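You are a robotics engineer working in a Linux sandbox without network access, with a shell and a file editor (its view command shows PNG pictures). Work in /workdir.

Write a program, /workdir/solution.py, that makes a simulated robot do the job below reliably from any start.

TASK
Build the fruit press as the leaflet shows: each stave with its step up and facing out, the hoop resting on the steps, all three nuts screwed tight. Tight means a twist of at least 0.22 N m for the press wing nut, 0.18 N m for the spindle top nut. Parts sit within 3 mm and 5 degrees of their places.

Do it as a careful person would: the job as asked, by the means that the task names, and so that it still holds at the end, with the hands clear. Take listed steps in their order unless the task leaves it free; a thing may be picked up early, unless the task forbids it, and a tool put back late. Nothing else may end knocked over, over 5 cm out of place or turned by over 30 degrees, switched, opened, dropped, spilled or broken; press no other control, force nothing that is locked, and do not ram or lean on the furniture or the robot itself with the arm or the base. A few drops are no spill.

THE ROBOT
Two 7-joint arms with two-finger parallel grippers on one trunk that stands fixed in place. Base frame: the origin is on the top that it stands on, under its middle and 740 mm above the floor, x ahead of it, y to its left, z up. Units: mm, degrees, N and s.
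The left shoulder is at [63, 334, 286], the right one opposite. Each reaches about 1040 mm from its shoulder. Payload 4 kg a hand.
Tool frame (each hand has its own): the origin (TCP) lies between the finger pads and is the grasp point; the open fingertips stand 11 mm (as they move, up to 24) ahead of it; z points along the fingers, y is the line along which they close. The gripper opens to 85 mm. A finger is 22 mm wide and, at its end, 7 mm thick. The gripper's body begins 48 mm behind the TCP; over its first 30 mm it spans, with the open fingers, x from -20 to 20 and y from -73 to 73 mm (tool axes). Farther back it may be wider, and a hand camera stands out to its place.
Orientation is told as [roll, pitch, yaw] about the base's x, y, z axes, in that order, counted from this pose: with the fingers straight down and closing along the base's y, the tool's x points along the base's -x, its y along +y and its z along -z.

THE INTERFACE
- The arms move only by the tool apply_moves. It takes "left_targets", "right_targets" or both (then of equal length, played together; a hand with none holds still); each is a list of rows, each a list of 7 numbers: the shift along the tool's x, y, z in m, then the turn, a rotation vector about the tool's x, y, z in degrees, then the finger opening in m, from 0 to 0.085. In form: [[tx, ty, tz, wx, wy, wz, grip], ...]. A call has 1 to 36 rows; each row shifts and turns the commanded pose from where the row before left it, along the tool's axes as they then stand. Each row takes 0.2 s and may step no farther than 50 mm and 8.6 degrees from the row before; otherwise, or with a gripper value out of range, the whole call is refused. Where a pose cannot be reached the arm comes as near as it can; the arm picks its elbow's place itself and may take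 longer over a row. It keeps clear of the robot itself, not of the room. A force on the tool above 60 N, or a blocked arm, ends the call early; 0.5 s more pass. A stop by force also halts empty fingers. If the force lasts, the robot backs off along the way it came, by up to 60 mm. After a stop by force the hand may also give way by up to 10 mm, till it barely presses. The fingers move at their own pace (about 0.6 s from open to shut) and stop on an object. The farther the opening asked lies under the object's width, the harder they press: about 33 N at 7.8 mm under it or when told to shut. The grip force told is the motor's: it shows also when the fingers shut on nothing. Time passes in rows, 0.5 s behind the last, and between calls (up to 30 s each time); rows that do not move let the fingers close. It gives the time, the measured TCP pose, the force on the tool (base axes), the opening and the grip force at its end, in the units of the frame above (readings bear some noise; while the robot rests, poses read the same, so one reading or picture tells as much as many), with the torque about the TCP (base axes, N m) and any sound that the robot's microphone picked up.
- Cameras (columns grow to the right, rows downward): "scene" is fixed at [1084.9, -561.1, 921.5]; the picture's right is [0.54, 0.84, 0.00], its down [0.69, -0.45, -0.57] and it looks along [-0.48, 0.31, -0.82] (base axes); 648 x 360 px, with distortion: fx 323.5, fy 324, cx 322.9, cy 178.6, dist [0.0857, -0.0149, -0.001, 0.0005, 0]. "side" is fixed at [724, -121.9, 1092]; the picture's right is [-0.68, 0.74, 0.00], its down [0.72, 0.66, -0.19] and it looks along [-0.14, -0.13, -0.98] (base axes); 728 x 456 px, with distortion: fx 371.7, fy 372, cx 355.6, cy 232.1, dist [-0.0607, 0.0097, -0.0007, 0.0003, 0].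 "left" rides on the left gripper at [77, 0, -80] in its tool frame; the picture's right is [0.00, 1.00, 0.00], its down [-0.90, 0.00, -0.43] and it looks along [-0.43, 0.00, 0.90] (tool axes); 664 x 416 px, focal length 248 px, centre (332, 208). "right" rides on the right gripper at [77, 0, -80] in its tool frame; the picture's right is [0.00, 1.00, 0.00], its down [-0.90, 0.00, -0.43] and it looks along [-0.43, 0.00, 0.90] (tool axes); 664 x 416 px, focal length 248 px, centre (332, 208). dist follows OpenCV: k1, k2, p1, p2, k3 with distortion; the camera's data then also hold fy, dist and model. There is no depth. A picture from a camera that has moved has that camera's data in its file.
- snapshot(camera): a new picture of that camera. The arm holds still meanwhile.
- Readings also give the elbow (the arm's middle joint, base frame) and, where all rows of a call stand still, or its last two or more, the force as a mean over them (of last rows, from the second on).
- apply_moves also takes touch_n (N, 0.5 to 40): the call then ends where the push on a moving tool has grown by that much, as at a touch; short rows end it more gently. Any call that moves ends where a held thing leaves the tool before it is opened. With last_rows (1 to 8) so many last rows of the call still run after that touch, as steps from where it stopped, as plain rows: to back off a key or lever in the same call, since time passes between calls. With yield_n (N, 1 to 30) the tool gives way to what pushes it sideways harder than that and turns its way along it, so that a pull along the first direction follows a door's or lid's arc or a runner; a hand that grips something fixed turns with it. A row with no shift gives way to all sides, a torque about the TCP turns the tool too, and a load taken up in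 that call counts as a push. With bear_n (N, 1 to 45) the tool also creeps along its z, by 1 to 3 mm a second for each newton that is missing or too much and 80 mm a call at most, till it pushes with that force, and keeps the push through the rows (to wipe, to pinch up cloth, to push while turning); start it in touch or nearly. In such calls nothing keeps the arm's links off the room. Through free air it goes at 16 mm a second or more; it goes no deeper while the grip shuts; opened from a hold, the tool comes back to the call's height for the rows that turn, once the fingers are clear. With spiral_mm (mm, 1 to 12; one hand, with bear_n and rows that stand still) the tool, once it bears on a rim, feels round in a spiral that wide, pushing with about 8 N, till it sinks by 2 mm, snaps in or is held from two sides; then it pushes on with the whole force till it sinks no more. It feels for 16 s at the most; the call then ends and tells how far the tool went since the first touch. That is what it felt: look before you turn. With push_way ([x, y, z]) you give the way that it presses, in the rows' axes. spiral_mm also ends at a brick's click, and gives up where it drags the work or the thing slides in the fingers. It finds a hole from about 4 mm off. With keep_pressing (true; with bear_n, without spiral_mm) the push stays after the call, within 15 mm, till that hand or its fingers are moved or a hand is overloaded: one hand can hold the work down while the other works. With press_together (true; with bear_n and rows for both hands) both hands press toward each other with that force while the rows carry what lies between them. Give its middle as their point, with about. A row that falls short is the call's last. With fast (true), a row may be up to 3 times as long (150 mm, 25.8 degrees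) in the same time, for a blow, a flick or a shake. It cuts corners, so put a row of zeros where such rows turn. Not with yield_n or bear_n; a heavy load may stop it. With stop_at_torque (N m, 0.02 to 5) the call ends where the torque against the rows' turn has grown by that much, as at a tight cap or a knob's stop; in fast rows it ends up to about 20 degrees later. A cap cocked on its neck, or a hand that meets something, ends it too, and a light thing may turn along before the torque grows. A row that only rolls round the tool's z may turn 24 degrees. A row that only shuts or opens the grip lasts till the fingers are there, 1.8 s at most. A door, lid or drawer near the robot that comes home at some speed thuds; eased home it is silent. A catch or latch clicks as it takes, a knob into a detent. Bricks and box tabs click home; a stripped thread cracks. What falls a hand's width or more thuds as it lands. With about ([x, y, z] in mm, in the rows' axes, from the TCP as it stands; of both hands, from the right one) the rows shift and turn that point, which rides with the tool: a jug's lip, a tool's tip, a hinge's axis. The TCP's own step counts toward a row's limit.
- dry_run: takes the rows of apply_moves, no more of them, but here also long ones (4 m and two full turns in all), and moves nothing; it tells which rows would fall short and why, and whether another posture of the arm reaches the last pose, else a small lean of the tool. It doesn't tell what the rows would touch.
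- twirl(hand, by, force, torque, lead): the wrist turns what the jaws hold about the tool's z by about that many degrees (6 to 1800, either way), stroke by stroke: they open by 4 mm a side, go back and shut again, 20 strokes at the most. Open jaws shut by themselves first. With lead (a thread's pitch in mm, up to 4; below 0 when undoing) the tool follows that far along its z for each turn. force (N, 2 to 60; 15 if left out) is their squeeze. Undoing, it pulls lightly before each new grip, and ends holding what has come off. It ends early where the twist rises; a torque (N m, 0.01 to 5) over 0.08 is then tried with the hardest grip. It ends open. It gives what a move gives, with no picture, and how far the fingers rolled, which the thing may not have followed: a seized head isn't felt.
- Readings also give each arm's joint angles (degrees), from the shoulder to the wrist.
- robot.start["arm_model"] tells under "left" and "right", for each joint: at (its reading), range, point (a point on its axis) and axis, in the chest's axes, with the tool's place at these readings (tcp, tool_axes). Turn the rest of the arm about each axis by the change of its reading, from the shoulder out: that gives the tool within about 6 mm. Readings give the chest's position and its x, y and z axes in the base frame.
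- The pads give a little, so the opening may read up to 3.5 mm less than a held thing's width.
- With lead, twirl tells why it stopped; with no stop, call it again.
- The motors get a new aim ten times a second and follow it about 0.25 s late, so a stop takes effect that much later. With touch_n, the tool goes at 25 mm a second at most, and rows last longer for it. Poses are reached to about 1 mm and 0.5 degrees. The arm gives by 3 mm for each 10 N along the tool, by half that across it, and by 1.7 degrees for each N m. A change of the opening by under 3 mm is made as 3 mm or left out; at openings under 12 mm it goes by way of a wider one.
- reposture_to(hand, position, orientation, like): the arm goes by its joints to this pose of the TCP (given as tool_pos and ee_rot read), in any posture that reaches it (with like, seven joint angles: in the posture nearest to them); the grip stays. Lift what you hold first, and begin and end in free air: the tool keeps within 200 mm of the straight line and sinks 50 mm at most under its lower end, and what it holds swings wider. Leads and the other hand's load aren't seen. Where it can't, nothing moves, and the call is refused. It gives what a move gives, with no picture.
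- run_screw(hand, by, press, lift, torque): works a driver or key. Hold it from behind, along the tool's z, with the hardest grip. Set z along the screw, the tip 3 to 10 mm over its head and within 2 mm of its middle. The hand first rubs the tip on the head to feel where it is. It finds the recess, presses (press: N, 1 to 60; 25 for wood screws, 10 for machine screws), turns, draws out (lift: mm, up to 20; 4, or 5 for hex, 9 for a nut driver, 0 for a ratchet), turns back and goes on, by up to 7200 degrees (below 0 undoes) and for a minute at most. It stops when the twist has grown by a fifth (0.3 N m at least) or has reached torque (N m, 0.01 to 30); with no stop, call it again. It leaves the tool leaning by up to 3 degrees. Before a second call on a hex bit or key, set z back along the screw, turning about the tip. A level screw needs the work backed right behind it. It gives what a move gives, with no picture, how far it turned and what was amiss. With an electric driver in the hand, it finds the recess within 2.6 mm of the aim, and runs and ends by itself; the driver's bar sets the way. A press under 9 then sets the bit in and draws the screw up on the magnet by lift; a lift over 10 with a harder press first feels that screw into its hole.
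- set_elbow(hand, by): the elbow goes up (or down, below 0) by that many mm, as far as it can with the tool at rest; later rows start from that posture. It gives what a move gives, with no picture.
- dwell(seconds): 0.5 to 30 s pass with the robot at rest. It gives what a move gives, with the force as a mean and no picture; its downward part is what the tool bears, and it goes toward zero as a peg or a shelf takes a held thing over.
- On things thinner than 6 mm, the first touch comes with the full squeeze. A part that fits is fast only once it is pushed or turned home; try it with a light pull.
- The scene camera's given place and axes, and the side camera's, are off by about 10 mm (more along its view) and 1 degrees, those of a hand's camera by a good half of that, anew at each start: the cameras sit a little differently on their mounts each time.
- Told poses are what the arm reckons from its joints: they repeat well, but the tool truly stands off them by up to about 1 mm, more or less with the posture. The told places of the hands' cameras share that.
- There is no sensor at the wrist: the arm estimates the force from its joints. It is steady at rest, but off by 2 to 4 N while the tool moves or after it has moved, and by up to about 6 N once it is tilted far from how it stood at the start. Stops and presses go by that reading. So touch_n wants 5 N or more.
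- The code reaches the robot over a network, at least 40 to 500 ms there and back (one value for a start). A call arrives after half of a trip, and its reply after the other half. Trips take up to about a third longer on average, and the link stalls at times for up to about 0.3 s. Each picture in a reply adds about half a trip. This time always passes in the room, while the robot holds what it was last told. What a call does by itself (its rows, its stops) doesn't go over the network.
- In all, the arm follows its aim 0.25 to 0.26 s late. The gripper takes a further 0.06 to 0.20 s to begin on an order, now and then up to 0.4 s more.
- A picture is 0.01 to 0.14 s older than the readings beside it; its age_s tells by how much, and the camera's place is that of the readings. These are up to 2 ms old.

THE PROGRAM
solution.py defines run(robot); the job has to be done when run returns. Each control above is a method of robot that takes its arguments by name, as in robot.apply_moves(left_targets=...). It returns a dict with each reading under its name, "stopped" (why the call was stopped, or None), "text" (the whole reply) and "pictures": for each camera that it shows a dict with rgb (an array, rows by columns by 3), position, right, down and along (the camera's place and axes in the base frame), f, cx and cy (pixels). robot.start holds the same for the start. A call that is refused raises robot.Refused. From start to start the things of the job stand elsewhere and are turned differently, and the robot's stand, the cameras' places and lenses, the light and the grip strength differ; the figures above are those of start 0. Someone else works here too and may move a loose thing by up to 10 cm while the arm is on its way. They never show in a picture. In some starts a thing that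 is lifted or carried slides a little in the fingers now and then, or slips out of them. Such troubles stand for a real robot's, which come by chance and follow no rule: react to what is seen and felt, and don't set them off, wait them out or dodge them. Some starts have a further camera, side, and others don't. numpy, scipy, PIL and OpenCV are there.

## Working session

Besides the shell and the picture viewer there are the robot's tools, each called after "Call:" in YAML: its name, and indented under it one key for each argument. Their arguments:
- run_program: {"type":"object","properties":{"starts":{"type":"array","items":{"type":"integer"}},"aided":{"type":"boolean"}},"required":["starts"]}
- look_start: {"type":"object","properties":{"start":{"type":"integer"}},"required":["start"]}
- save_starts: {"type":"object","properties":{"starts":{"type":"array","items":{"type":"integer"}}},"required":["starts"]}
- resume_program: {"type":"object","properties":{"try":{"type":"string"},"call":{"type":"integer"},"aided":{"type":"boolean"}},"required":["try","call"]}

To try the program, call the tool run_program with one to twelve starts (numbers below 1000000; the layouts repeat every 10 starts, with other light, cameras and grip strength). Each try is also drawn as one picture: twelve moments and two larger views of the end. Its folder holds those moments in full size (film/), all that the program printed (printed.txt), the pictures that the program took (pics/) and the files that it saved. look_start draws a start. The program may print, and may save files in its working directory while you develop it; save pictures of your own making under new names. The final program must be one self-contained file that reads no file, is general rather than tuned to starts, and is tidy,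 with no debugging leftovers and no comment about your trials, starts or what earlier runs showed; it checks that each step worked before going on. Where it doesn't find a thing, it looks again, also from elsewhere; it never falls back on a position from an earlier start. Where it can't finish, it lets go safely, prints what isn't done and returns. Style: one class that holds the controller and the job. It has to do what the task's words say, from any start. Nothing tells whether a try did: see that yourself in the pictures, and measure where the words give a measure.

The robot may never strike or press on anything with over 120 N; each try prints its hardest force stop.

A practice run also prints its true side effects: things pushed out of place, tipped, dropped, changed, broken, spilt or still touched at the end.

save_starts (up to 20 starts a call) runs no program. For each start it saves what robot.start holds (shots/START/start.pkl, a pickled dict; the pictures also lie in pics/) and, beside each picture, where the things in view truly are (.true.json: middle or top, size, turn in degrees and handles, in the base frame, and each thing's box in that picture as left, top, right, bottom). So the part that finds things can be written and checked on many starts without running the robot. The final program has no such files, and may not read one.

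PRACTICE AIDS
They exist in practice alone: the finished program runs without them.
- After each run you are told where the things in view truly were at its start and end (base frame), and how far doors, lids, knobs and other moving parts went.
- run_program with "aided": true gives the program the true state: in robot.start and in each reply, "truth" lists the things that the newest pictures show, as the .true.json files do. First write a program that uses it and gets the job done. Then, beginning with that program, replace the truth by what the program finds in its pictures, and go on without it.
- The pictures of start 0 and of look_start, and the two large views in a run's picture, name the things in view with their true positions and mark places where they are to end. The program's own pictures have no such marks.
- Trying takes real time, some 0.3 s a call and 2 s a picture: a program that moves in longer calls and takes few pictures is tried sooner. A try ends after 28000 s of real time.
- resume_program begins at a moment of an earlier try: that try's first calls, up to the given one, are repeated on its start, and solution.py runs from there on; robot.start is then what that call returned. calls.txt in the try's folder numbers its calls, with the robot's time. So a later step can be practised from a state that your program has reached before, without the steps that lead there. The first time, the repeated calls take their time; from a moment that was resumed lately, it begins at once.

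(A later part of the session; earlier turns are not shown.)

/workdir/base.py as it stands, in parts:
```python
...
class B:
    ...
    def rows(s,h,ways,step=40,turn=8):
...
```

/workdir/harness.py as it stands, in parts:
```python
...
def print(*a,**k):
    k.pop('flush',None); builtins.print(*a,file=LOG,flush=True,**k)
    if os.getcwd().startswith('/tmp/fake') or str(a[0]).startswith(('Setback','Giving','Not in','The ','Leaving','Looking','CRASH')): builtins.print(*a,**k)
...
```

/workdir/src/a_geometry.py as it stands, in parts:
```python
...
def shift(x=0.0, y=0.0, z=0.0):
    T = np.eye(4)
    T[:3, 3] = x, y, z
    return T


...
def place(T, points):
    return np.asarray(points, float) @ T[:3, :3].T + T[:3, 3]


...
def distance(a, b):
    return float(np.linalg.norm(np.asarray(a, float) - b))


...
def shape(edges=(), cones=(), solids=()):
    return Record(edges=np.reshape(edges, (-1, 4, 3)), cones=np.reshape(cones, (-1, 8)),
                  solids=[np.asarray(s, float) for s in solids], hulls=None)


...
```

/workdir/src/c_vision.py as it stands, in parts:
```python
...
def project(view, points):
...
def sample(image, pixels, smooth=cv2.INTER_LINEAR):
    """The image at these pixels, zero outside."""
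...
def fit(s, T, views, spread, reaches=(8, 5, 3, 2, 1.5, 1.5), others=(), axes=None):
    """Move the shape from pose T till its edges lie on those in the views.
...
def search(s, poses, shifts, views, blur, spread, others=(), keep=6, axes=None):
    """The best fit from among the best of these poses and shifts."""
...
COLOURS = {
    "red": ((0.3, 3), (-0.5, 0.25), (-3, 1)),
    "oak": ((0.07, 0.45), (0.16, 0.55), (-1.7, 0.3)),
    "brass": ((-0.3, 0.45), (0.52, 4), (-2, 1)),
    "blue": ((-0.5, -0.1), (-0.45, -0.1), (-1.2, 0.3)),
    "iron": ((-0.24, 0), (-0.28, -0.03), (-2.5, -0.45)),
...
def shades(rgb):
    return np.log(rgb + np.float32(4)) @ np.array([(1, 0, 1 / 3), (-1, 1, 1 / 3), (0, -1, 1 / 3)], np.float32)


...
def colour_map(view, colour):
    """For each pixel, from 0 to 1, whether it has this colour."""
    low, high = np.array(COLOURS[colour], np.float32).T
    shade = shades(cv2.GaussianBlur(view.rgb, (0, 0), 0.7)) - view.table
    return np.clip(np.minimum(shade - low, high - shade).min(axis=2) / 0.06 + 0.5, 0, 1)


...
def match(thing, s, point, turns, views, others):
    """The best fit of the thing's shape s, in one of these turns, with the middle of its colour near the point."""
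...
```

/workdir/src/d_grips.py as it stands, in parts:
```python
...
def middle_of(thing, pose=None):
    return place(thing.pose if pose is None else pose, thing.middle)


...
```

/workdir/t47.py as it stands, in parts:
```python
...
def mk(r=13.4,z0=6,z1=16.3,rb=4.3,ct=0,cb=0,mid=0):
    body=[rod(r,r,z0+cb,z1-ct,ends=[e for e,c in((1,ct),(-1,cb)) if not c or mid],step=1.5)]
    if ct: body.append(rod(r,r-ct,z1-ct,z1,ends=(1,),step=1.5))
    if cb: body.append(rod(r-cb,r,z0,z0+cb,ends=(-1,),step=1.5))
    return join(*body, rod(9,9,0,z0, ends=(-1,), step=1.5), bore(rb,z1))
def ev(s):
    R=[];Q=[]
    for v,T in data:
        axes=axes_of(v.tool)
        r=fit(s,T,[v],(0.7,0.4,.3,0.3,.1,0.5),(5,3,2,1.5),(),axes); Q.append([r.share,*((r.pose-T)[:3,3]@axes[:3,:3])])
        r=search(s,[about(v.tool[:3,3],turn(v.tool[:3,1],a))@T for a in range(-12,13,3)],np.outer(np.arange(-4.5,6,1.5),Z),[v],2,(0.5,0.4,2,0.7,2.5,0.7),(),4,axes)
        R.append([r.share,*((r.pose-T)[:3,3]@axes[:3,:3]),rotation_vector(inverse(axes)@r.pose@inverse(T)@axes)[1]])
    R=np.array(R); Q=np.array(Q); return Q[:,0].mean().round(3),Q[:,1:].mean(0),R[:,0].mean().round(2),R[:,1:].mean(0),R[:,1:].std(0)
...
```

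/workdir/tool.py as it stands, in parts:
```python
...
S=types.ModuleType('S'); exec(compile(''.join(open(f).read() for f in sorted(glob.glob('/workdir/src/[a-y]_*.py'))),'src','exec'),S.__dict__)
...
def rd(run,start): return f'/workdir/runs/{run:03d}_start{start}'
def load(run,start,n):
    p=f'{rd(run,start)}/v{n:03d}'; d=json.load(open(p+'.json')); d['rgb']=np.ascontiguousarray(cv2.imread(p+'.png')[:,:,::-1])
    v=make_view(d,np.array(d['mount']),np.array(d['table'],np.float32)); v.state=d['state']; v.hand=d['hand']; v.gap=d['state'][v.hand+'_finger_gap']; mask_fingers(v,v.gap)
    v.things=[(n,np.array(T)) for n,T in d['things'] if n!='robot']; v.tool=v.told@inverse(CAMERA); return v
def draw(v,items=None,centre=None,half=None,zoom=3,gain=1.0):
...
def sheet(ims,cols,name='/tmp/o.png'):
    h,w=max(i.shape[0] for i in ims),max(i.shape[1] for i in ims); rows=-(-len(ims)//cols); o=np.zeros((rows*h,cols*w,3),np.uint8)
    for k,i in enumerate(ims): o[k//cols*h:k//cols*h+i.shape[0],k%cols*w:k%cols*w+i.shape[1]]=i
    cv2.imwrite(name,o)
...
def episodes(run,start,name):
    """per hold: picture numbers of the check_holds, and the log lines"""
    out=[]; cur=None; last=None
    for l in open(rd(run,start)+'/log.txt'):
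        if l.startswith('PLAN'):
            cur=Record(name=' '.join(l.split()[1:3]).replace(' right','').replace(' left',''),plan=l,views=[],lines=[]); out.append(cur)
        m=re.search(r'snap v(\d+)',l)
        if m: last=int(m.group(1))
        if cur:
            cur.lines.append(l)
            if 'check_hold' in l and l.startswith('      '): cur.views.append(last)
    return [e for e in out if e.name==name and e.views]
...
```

```bash
cd /workdir && export OMP_NUM_THREADS=1 && cat > t49.py <<'E'
from tool import *
name='top nut'; th=TH[name]; ims=[]; rows=[]
for run,ss in ((22,range(50,60)),(21,range(40,50))):
  for s in ss:
    L=open(rd(run,s)+'/log.txt').read().split('\n'); snaps=[]; seen=set(); k=0
    for l in L:
        m=re.search(r'snap v(\d+)',l)
        if m: snaps.append(int(m.group(1)))
        m=re.match(r'EXAMINED (top nut) True (\[.*\]) rpy (\[.*\])',l)
        if m and snaps[-1] not in seen:
            seen.add(snaps[-1]); T=shift(*eval(m.group(2))); T[:3,:3]=Rotation.from_euler('xyz',eval(m.group(3)),degrees=True).as_matrix()
            k+=1
            if k>(7 if s in (55,59) else 3): continue
            vs=[load(run,s,n) for n in snaps[-2:]]; h=min((P for n,P in vs[0].things if n==name),key=lambda P:distance(P[:3,3],T[:3,3]))
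            o=[(TH[n].shape,P) for n,P in vs[0].things if P is not h and distance(P[:3,3],T[:3,3])<250]
            r=fit(th.shape,T,vs,(3,3,2,5,5,5),others=o)
            pts=np.vstack([(x+x.mean(axis=0))/2 for x in th.shape.solids]); sh=[np.median(shades(sample(v.rgb,project(v,place(r.pose,pts))))-v.table,0) for v in vs]
            rows.append((r.share,s,snaps[-1],sh,np.hstack([cv2.resize(draw(v,[(th.shape,r.pose)],middle_of(th,T),30,2,1.3),(100,100)) for v in vs])))
rows.sort(key=lambda r:r[0]); np.set_printoptions(precision=2)
for r in rows:
    im=r[4].copy(); cv2.putText(im,f'{r[1]} {r[2]} {r[0]:.2f}',(2,12),0,.45,(0,255,255),1); ims.append(im)
    if r[0]<.52: print(f'{r[0]:.2f}',r[1],r[2],*r[3])
sheet(ims,7)
E
python t49.py
```

```text
0.13 59 169 [-0.25 -0.17 -1.02] [-0.2  -0.17 -1.1 ]
0.21 55 191 [-0.2  -0.18 -1.13] [-0.25 -0.17 -1.64]
0.26 59 183 [-0.18 -0.15 -0.81] [-0.22 -0.16 -1.27]
0.27 55 185 [-0.25 -0.17 -2.01] [-0.23 -0.15 -1.46]
0.28 55 175 [-0.19 -0.2  -1.22] [-0.23 -0.21 -0.81]
0.29 59 189 [-0.18 -0.17 -0.74] [-0.2  -0.15 -1.19]
0.29 59 194 [-0.22 -0.12 -1.64] [-0.2  -0.16 -0.48]
0.30 59 178 [-0.21 -0.16 -0.78] [-0.2  -0.16 -0.8 ]
0.31 55 163 [-0.22 -0.19 -0.68] [-0.22 -0.19 -1.11]
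0.33 55 169 [-0.21 -0.18 -0.8 ] [-0.26 -0.2  -0.85]
0.34 59 186 [-0.2  -0.17 -0.71] [-0.2  -0.16 -1.16]
0.37 59 172 [-0.21 -0.16 -0.99] [-0.21 -0.16 -0.55]
0.37 54 185 [-0.01 -0.13 -1.54] [-0.11 -0.22 -1.58]
0.38 54 190 [-0.04 -0.12 -1.58] [-0.01 -0.13 -1.53]
0.40 42 170 [ 0.1  -0.09 -1.64] [ 0.09 -0.09 -1.39]
0.40 43 146 [-0.   -0.09 -1.55] [ 0.02 -0.08 -1.55]
0.40 47 162 [ 0.21 -0.03 -1.92] [ 0.17 -0.03 -1.73]
0.40 51 204 [-0.03 -0.1  -1.5 ] [-0.06 -0.16 -1.86]
0.41 55 180 [-0.19 -0.17 -0.97] [-0.22 -0.19 -0.98]
0.42 56 189 [-0.02 -0.1  -1.54] [-0.04 -0.09 -1.21]
0.43 50 143 [ 0.06  0.03 -1.96] [ 0.05 -0.05 -1.22]
0.43 40 148 [-0.02 -0.08 -1.7 ] [ 0.01 -0.1  -1.31]
0.44 55 188 [-0.2  -0.17 -0.8 ] [-0.22 -0.18 -1.02]
0.44 44 141 [-0.03 -0.15 -1.4 ] [ 0.02 -0.08 -1.69]
0.45 40 137 [-0.05 -0.12 -1.01] [-0.03 -0.12 -1.47]
0.46 53 145 [ 0.01 -0.12 -1.71] [ 0.03 -0.09 -1.28]
0.46 51 209 [-0.05 -0.13 -1.09] [-0.01 -0.14 -1.5 ]
0.46 47 168 [-0.02 -0.1  -1.77] [ 0.04 -0.12 -1.24]
0.47 56 195 [-0.04 -0.12 -1.4 ] [-0.03 -0.11 -1.54]
0.48 43 151 [-0.03 -0.1  -1.17] [ 0.16 -0.03 -1.29]
0.48 44 146 [-0.05 -0.1  -1.16] [ 0.28  0.01 -1.36]
0.48 48 198 [-0.07 -0.13 -1.2 ] [ 0.19 -0.01 -1.42]
0.49 57 171 [-0.03 -0.12 -1.1 ] [-0.05 -0.12 -1.36]
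0.51 43 159 [-0.02 -0.13 -1.03] [-0.08 -0.13 -0.17]
0.52 53 134 [-0.01 -0.11 -1.5 ] [ 0.02 -0.09 -1.61]
0.52 50 137 [-0.04 -0.1  -1.09] [ 0.19  0.05 -1.17]
```

View /tmp/o.png

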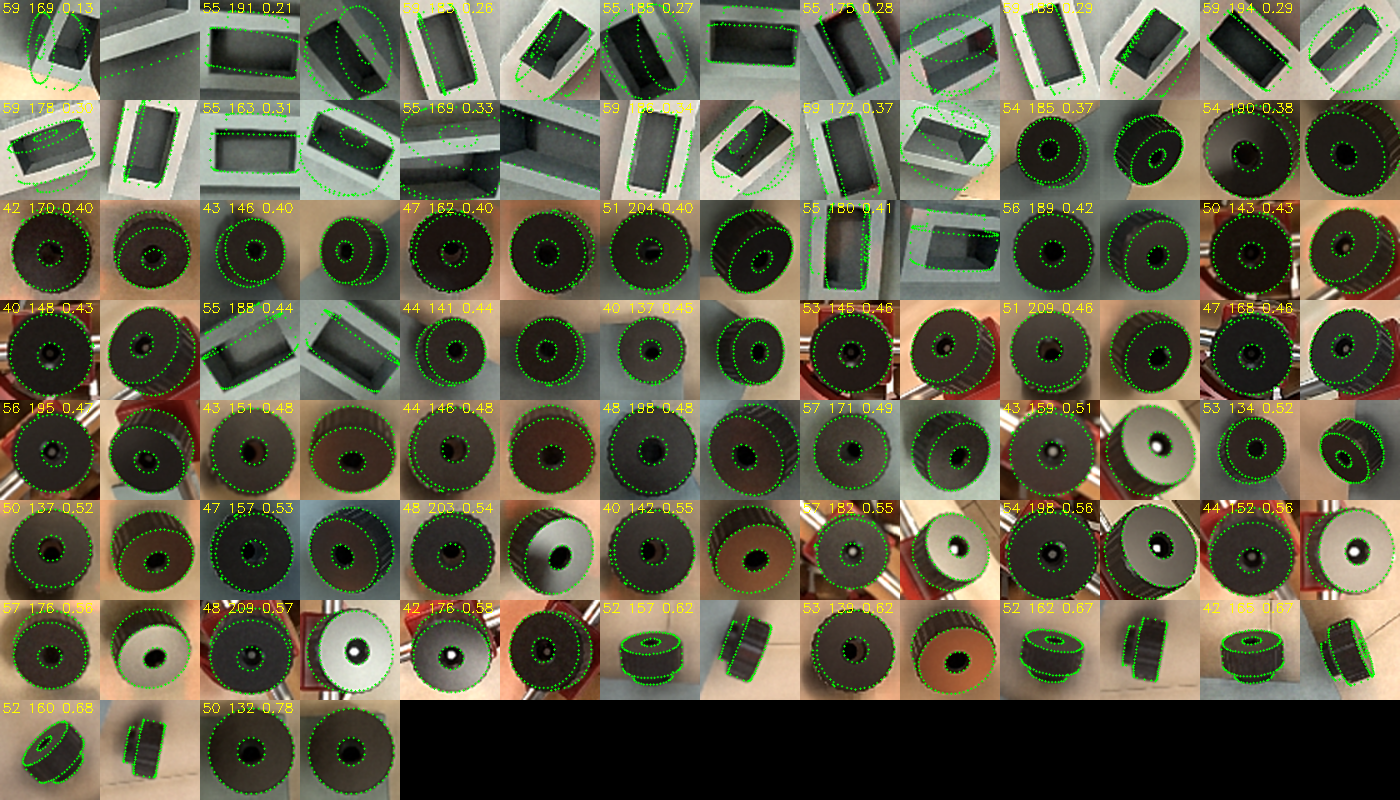

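```bash
cd /workdir && export OMP_NUM_THREADS=1 && cat t30.py && cat > t50.py <<'E'
exec(open('t47.py').read().split('def tight')[0])
name='top nut'; th=TH[name]; rows=[]
for run,ss in ((22,range(50,60)),(21,range(40,50))):
  for s in ss:
    L=open(rd(run,s)+'/log.txt').read().split('\n'); snaps=[]; seen=set(); k=0
    for l in L:
        m=re.search(r'snap v(\d+)',l)
        if m: snaps.append(int(m.group(1)))
        m=re.match(r'EXAMINED (top nut) True (\[.*\]) rpy (\[.*\])',l)
        if m and snaps[-1] not in seen:
            seen.add(snaps[-1]); T=shift(*eval(m.group(2))); T[:3,:3]=Rotation.from_euler('xyz',eval(m.group(3)),degrees=True).as_matrix(); k+=1
            if k>(17 if s in (55,59) else 3): continue
            rows.append(([load(run,s,n) for n in snaps[-2:]],T,s not in (55,59)))
def close(s):
    x=np.array([fit(s,T,vs,(3,3,2,5,5,5)).share for vs,T,ok in rows if ok]); return np.percentile(x,[0,10,50])
for k in (dict(r=13.6,z0=5.7,ct=.9),dict(r=13.6,z0=5.7,ct=.9,mid=1),dict(r=13.5,z0=5.6,ct=.4,z1=16),dict(r=13.5,z0=5.6,ct=.3,z1=15.8),dict(r=13.3,z0=5.6,ct=0,z1=15.7),dict(r=13.4,z0=5.6,ct=0,z1=15.5)):
    s=mk(rb=4.2,**k); print(k,*ev(s),close(s))
pts=np.vstack([(x+x.mean(axis=0))/2 for x in th.shape.solids])
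for lim in (((-.17,.2),(-.3,.06),(-5,-1.05)),((-.16,.2),(-.3,.06),(-5,-1.0)),((-.15,.25),(-.3,.06),(-5,-0.95))):
    S.COLOURS['black']=lim
    t=np.array([max(sample(colour_map(v,'black'),project(v,place(T,pts))).mean() for v in vs) for vs,T,ok in rows]); ok=np.array([r[2] for r in rows])
    print(lim,np.sort(t[ok])[:8],np.sort(t[~ok])[-5:])
E
python t50.py
```

```text
"""offline: finder on run 021 first surveys"""
import os,sys,glob,json,pickle,time
os.makedirs('/tmp/fake',exist_ok=True); os.chdir('/tmp/fake'); sys.path.insert(0,'/workdir')
from solution import *
import tool
run=int(sys.argv[1])
for s in map(int,sys.argv[2:]):
    st=pickle.load(open(f'/workdir/shots/{s%10}/start.pkl','rb')); d=Dev(Record(start=st)); t=time.time()
    n=0
    for l in open(tool.rd(run,s)+'/log.txt'):
        if 'match' in l: break
        n+=' snap ' in l
    vs=[tool.load(run,s,k) for k in range(n)]
    V={h:[v for v in vs if v.hand==h] for h in HANDS}
    for h in HANDS: d.mounts[h]=inverse(V[h][0].told)@V[h][0].pose
    print('START',s); d.calibrate(V); d.find_parts(vs); print('time',time.time()-t)
{'r': 13.6, 'z0': 5.7, 'ct': 0.9} 0.513 [-0.02  0.1  -0.01] 0.62 [ 0.62  0.14 -0.31  1.3 ] [1.38 0.15 0.64 3.2 ] [0.38 0.4  0.49]
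{'r': 13.6, 'z0': 5.7, 'ct': 0.9, 'mid': 1} 0.489 [-0.05  0.12 -0.  ] 0.6 [0.37 0.11 0.05 0.79] [1.53 0.2  0.99 3.61] [0.42 0.47 0.51]
{'r': 13.5, 'z0': 5.6, 'ct': 0.4, 'z1': 16} 0.506 [0.06 0.09 0.01] 0.64 [ 1.49  0.1  -0.85  3.11] [1.7  0.15 0.95 3.73] [0.44 0.47 0.57]
{'r': 13.5, 'z0': 5.6, 'ct': 0.3, 'z1': 15.8} 0.499 [0.02 0.1  0.  ] 0.63 [ 2.    0.09 -1.39  4.08] [1.66 0.13 0.81 3.54] [0.44 0.49 0.55]
{'r': 13.3, 'z0': 5.6, 'ct': 0, 'z1': 15.7} 0.469 [ 0.13  0.09 -0.01] 0.59 [ 2.73  0.11 -1.93  5.24] [1.64 0.12 0.94 3.43] [0.43 0.48 0.56]
{'r': 13.4, 'z0': 5.6, 'ct': 0, 'z1': 15.5} 0.479 [ 0.02  0.09 -0.02] 0.59 [ 2.59  0.12 -1.87  4.97] [2.14 0.14 1.39 4.36] [0.42 0.49 0.59]
((-0.17, 0.2), (-0.3, 0.06), (-5, -1.05)) [0.18 0.39 0.54 0.62 0.65 0.68 0.7  0.73] [0.07 0.1  0.12 0.14 0.14]
((-0.16, 0.2), (-0.3, 0.06), (-5, -1.0)) [0.41 0.6  0.62 0.66 0.74 0.79 0.81 0.81] [0.04 0.09 0.09 0.12 0.14]
((-0.15, 0.25), (-0.3, 0.06), (-5, -0.95)) [0.6  0.67 0.69 0.79 0.91 0.91 0.95 0.96] [0.04 0.07 0.08 0.11 0.14]
```

```bash
cd /workdir; ls; wc -l src/*.py; cat mk.sh; cat harness.py
```

```text
__pycache__
ba.py
base.py
cov.py
cov2.py
dev.py
exp
fake.py
harness.py
harness_old.py
kin.py
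lg.sh
mk.sh
mounts19.pkl
mounts_pads.pkl
mounts_true.pkl
nuts0.pkl
pics
runs
shots
solution.py
src
src_old1
src_old2
src_old3
src_old4
src_old5
start0
sum22.py
t1.py
t10.py
t11.py
t12.py
t13.py
t14.py
t15.py
t16.py
t17.py
t18.py
t19.py
t2.py
t20.py
t21.py
t22.py
t23.py
t24.py
t25.py
t26.py
t27.py
t28.py
t29.py
t3.py
t30.py
t31.py
t32.py
t33.py
t34.py
t35.py
t36.py
t37.py
t38.py
t39.py
t4.py
t40.py
t41.py
t42.py
t43.py
t44.py
t45.py
t46.py
t47.py
t48.py
t49.py
t5.py
t50.py
t6.py
t7.py
t8.py
t9.py
tool.py
util.py
v
worlds
   331 src/a_geometry.py
   105 src/b_parts.py
   264 src/c_vision.py
   211 src/d_arm.py
   205 src/d_grips.py
   963 src/e_control.py
     4 src/z_run.py
  2083 total
#!/bin/bash
# mk.sh        -> final solution.py ; mk.sh dev [experiment.py] -> with logging harness
cd /workdir
if [ -n "$1" ]; then cat src/[a-y]_*.py harness.py $2 > solution.py; else cat src/*.py > solution.py; fi
python -c "import ast;ast.parse(open('/workdir/solution.py').read())"


# ---------------------------------------------------------------- dev harness
import json, pickle, time, os, sys, builtins, warnings, traceback, resource
warnings.simplefilter("ignore")
np.set_printoptions(precision=1, suppress=True, linewidth=200)
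LIMIT=4200; T0=time.time(); LOG=open('log.txt','w')
def print(*a,**k):
    k.pop('flush',None); builtins.print(*a,file=LOG,flush=True,**k)
    if os.getcwd().startswith('/tmp/fake') or str(a[0]).startswith(('Setback','Giving','Not in','The ','Leaving','Looking','CRASH')): builtins.print(*a,**k)
def show(T): return 'None' if T is None else f'{np.round(T[:3,3],1).tolist()} rpy {np.round(Rotation.from_matrix(T[:3,:3]).as_euler("xyz",degrees=True),1).tolist()}'
def delta(A,B): return f'{np.round((B-A)[:3,3],1).tolist()} {np.round(rotation_vector(B@inverse(A)),1).tolist()}'
fit0,match0,search0=fit,match,search
def fit(s,T,views,spread,*a,**k):
    r=fit0(s,T,views,spread,*a,**k); f=sys._getframe(1); who=f.f_code.co_name
    if who in("refit","align","check_hold","recognise","approach"):
        t=f.f_locals.get('thing') or f.f_locals.get('part')
        print(f'      {who} {t.name} {r.share:.2f} n{r.count} by {delta(T,r.pose)}')
        if who=='refit' and t.name=='stave' and sys._getframe(2).f_code.co_name=="approach":
            print(f'        facing margin {r.share-fit0(s,r.pose@turn(Z,180),views,spread,*a,**k).share:.2f}')
    return r
def search(s,poses,*a,**k):
    r=search0(s,poses,*a,**k); f=sys._getframe(1)
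    if f.f_code.co_name=='check_hold':
        b=f.f_locals['best']; T=f.f_locals['tool']
        if r.share>b.share+.04: print(f'      slid? {r.share:.2f} in tool {delta(inverse(T)@f.f_locals["part"].pose,inverse(T)@r.pose)}')
    return r
def match(thing,s,point,turns,views,others):
    t=time.time(); r=match0(thing,s,point,turns,views,others)
    print(f'      match {thing.name} near {np.round(point).astype(int).tolist()} {len(turns)}t {r.share:.2f} n{r.count} {show(r.pose)} {time.time()-t:.1f}s'); return r
class Dev(FruitPress):
    n = 0; nv = 0
    def call(self, control, **k):
        self.n += 1
        if time.time()-T0>LIMIT: raise TimeoutError
        try: r = super().call(control, **k)
        except RuntimeError as e: self.n -= 1; print('REFUSED',control,e); raise
        if control != 'snapshot':
            extra = [l for l in r['text'].split('\n') if l and not l.startswith(('left_', 'right_', 'clock', 'chest')) and 'joints allow' not in l and not l.startswith(('hardest','stops so'))]
            o = {a: (len(b) if 'targets' in a else b) for a, b in k.items() if a not in ('like','hand','position','orientation')}
            R = self.reading; f=sys._getframe(1); who=[]
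            while f and len(who)<2:
                if f.f_code.co_name not in("play","slide","call","run_route",'<genexpr>','swing_above_goal'): who.append(f.f_code.co_name)
                f=f.f_back
            print(f"#{self.n} t{r.get('clock')} {self.hand[0]} {who[1]}.{who[0]}", *o.values(), 'at', R('tool_pos'), R('ee_rot'), 'F', R('wrist_force'), 'Tz', R('ft_torque')[2], 'gap', R('finger_gap'), R('finger_force'), 'J', R('joint angles').round().astype(int), *(['\n      >>', extra] if extra else []))
        else:
            c = k['camera']; P = r['pictures'][c]; name = f'v{self.nv:03d}'; self.nv += 1
            cv2.imwrite(name + '.png', P['rgb'][:, :, ::-1])
            d = {k: (v.tolist() if hasattr(v, 'tolist') else v) for k, v in P.items() if k != 'rgb'}
            d['state'] = {k: v for k, v in self.readings.items() if k.startswith(('left_', 'right_'))}
            d['truth'] = r.get('truth'); d['hand'] = c; d['mount'] = self.mounts[c].tolist(); d['table']=np.asarray(self.tables.get(c,np.zeros(3))).tolist()
            d['things'] = [(t.name, t.pose.tolist()) for t in self.things if t.pose is not None]
            json.dump(d, open(name + '.json', 'w'))
            print(f'#{self.n} snap {name}')
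        return r
    def plan(self,part):
        t=time.time(); m=super().plan(part); g=m.grip
        print(f'PLAN {part.name} {m.hand} final {getattr(m,"final","PUSH")} score {m.score:.1f} w{g.width}{"R"*getattr(g,"rough",0)} grip {show(g.pose@DOWN)} tilt {angle_between((m.source@g.pose)[:3,2],-Z):.0f}->{angle_between((m.target@g.pose)[:3,2],-Z):.0f} to {show(m.target)} {time.time()-t:.1f}s'); return m
    def examine(self,part,lead,again=True):
        r=super().examine(part,lead,again); print('EXAMINED',part.name,r,show(part.pose)); return r
    def find_parts(self,views,*a):
        super().find_parts(views,*a); print('WORLD',*[f'\n   {t.name} {show(t.pose)}' for t in self.things[1:] if t.name!='stave'])
    def lower(self,berth):
        n=self.n; r=super().lower(berth); print('LOWERED',self.held.name,r,'calls',self.n-n,delta(self.base.pose@berth,self.held.pose)); return r
    def press(self,goal,height):
        r=super().press(goal,height); T=self.tool()
        print(f'   PRESSED {self.held.name} to {r:.1f} off aim',np.round(T[:3,:3].T@(T-self.aim)[:3,3],1),'grip',show(inverse(self.held.grip.pose)@inverse(self.held.in_hand))); return r
    def land(self,berth):
        n=self.n; r=super().land(berth); print('LANDED',self.held.name,r,'calls',self.n-n,delta(self.base.pose@berth,self.held.pose)); return r
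    def misplaced(self,part):
        r=super().misplaced(part)
        if r[0]<10: print('   off seat',part.name,np.array(r))
        return r
    def install(self,part):
        self.save(part); super().install(part)
    def advance(self,part):
        self.save(part,False); super().advance(part)
    KEYS=('pose','berth','seat','leads','sure','tight')
    def save(self,part,loud=True):
        I=lambda t:None if t is None else [i for i,x in enumerate(self.things) if x is t][0]
        pickle.dump(dict(things=[({k:vars(t)[k] for k in self.KEYS if k in vars(t)},I(t.carrier)) for t in self.things],part=I(part),**{k:vars(self)[k] for k in ('aims','openings','hand','mounts','tables','n')}),open(f'at{self.n}.pkl','wb'))
        if loud: print(f'==== {part.name}: call {self.n}, t{self.readings["clock"]}, real {time.time()-T0:.0f} s, cpu {time.process_time():.0f} s, {resource.getrusage(resource.RUSAGE_SELF).ru_maxrss>>10} MB')
    def restore(self,run,n):
        d=pickle.load(open(f'/workdir/runs/{run}/at{n}.pkl','rb'))
        for t,(v,c) in zip(self.things,d.pop('things')): vars(t).update(v); t.carrier=None if c is None else self.things[c]
        part=self.things[d.pop('part')]; vars(self).update(d); return part
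def run(robot):
    d=Dev(robot)
    try: job(d)
    except Exception: print('CRASH',traceback.format_exc())
    print('==== end',d.readings['clock'],f'real {time.time()-T0:.0f} cpu {time.process_time():.0f}')
def job(d): d.build()
```

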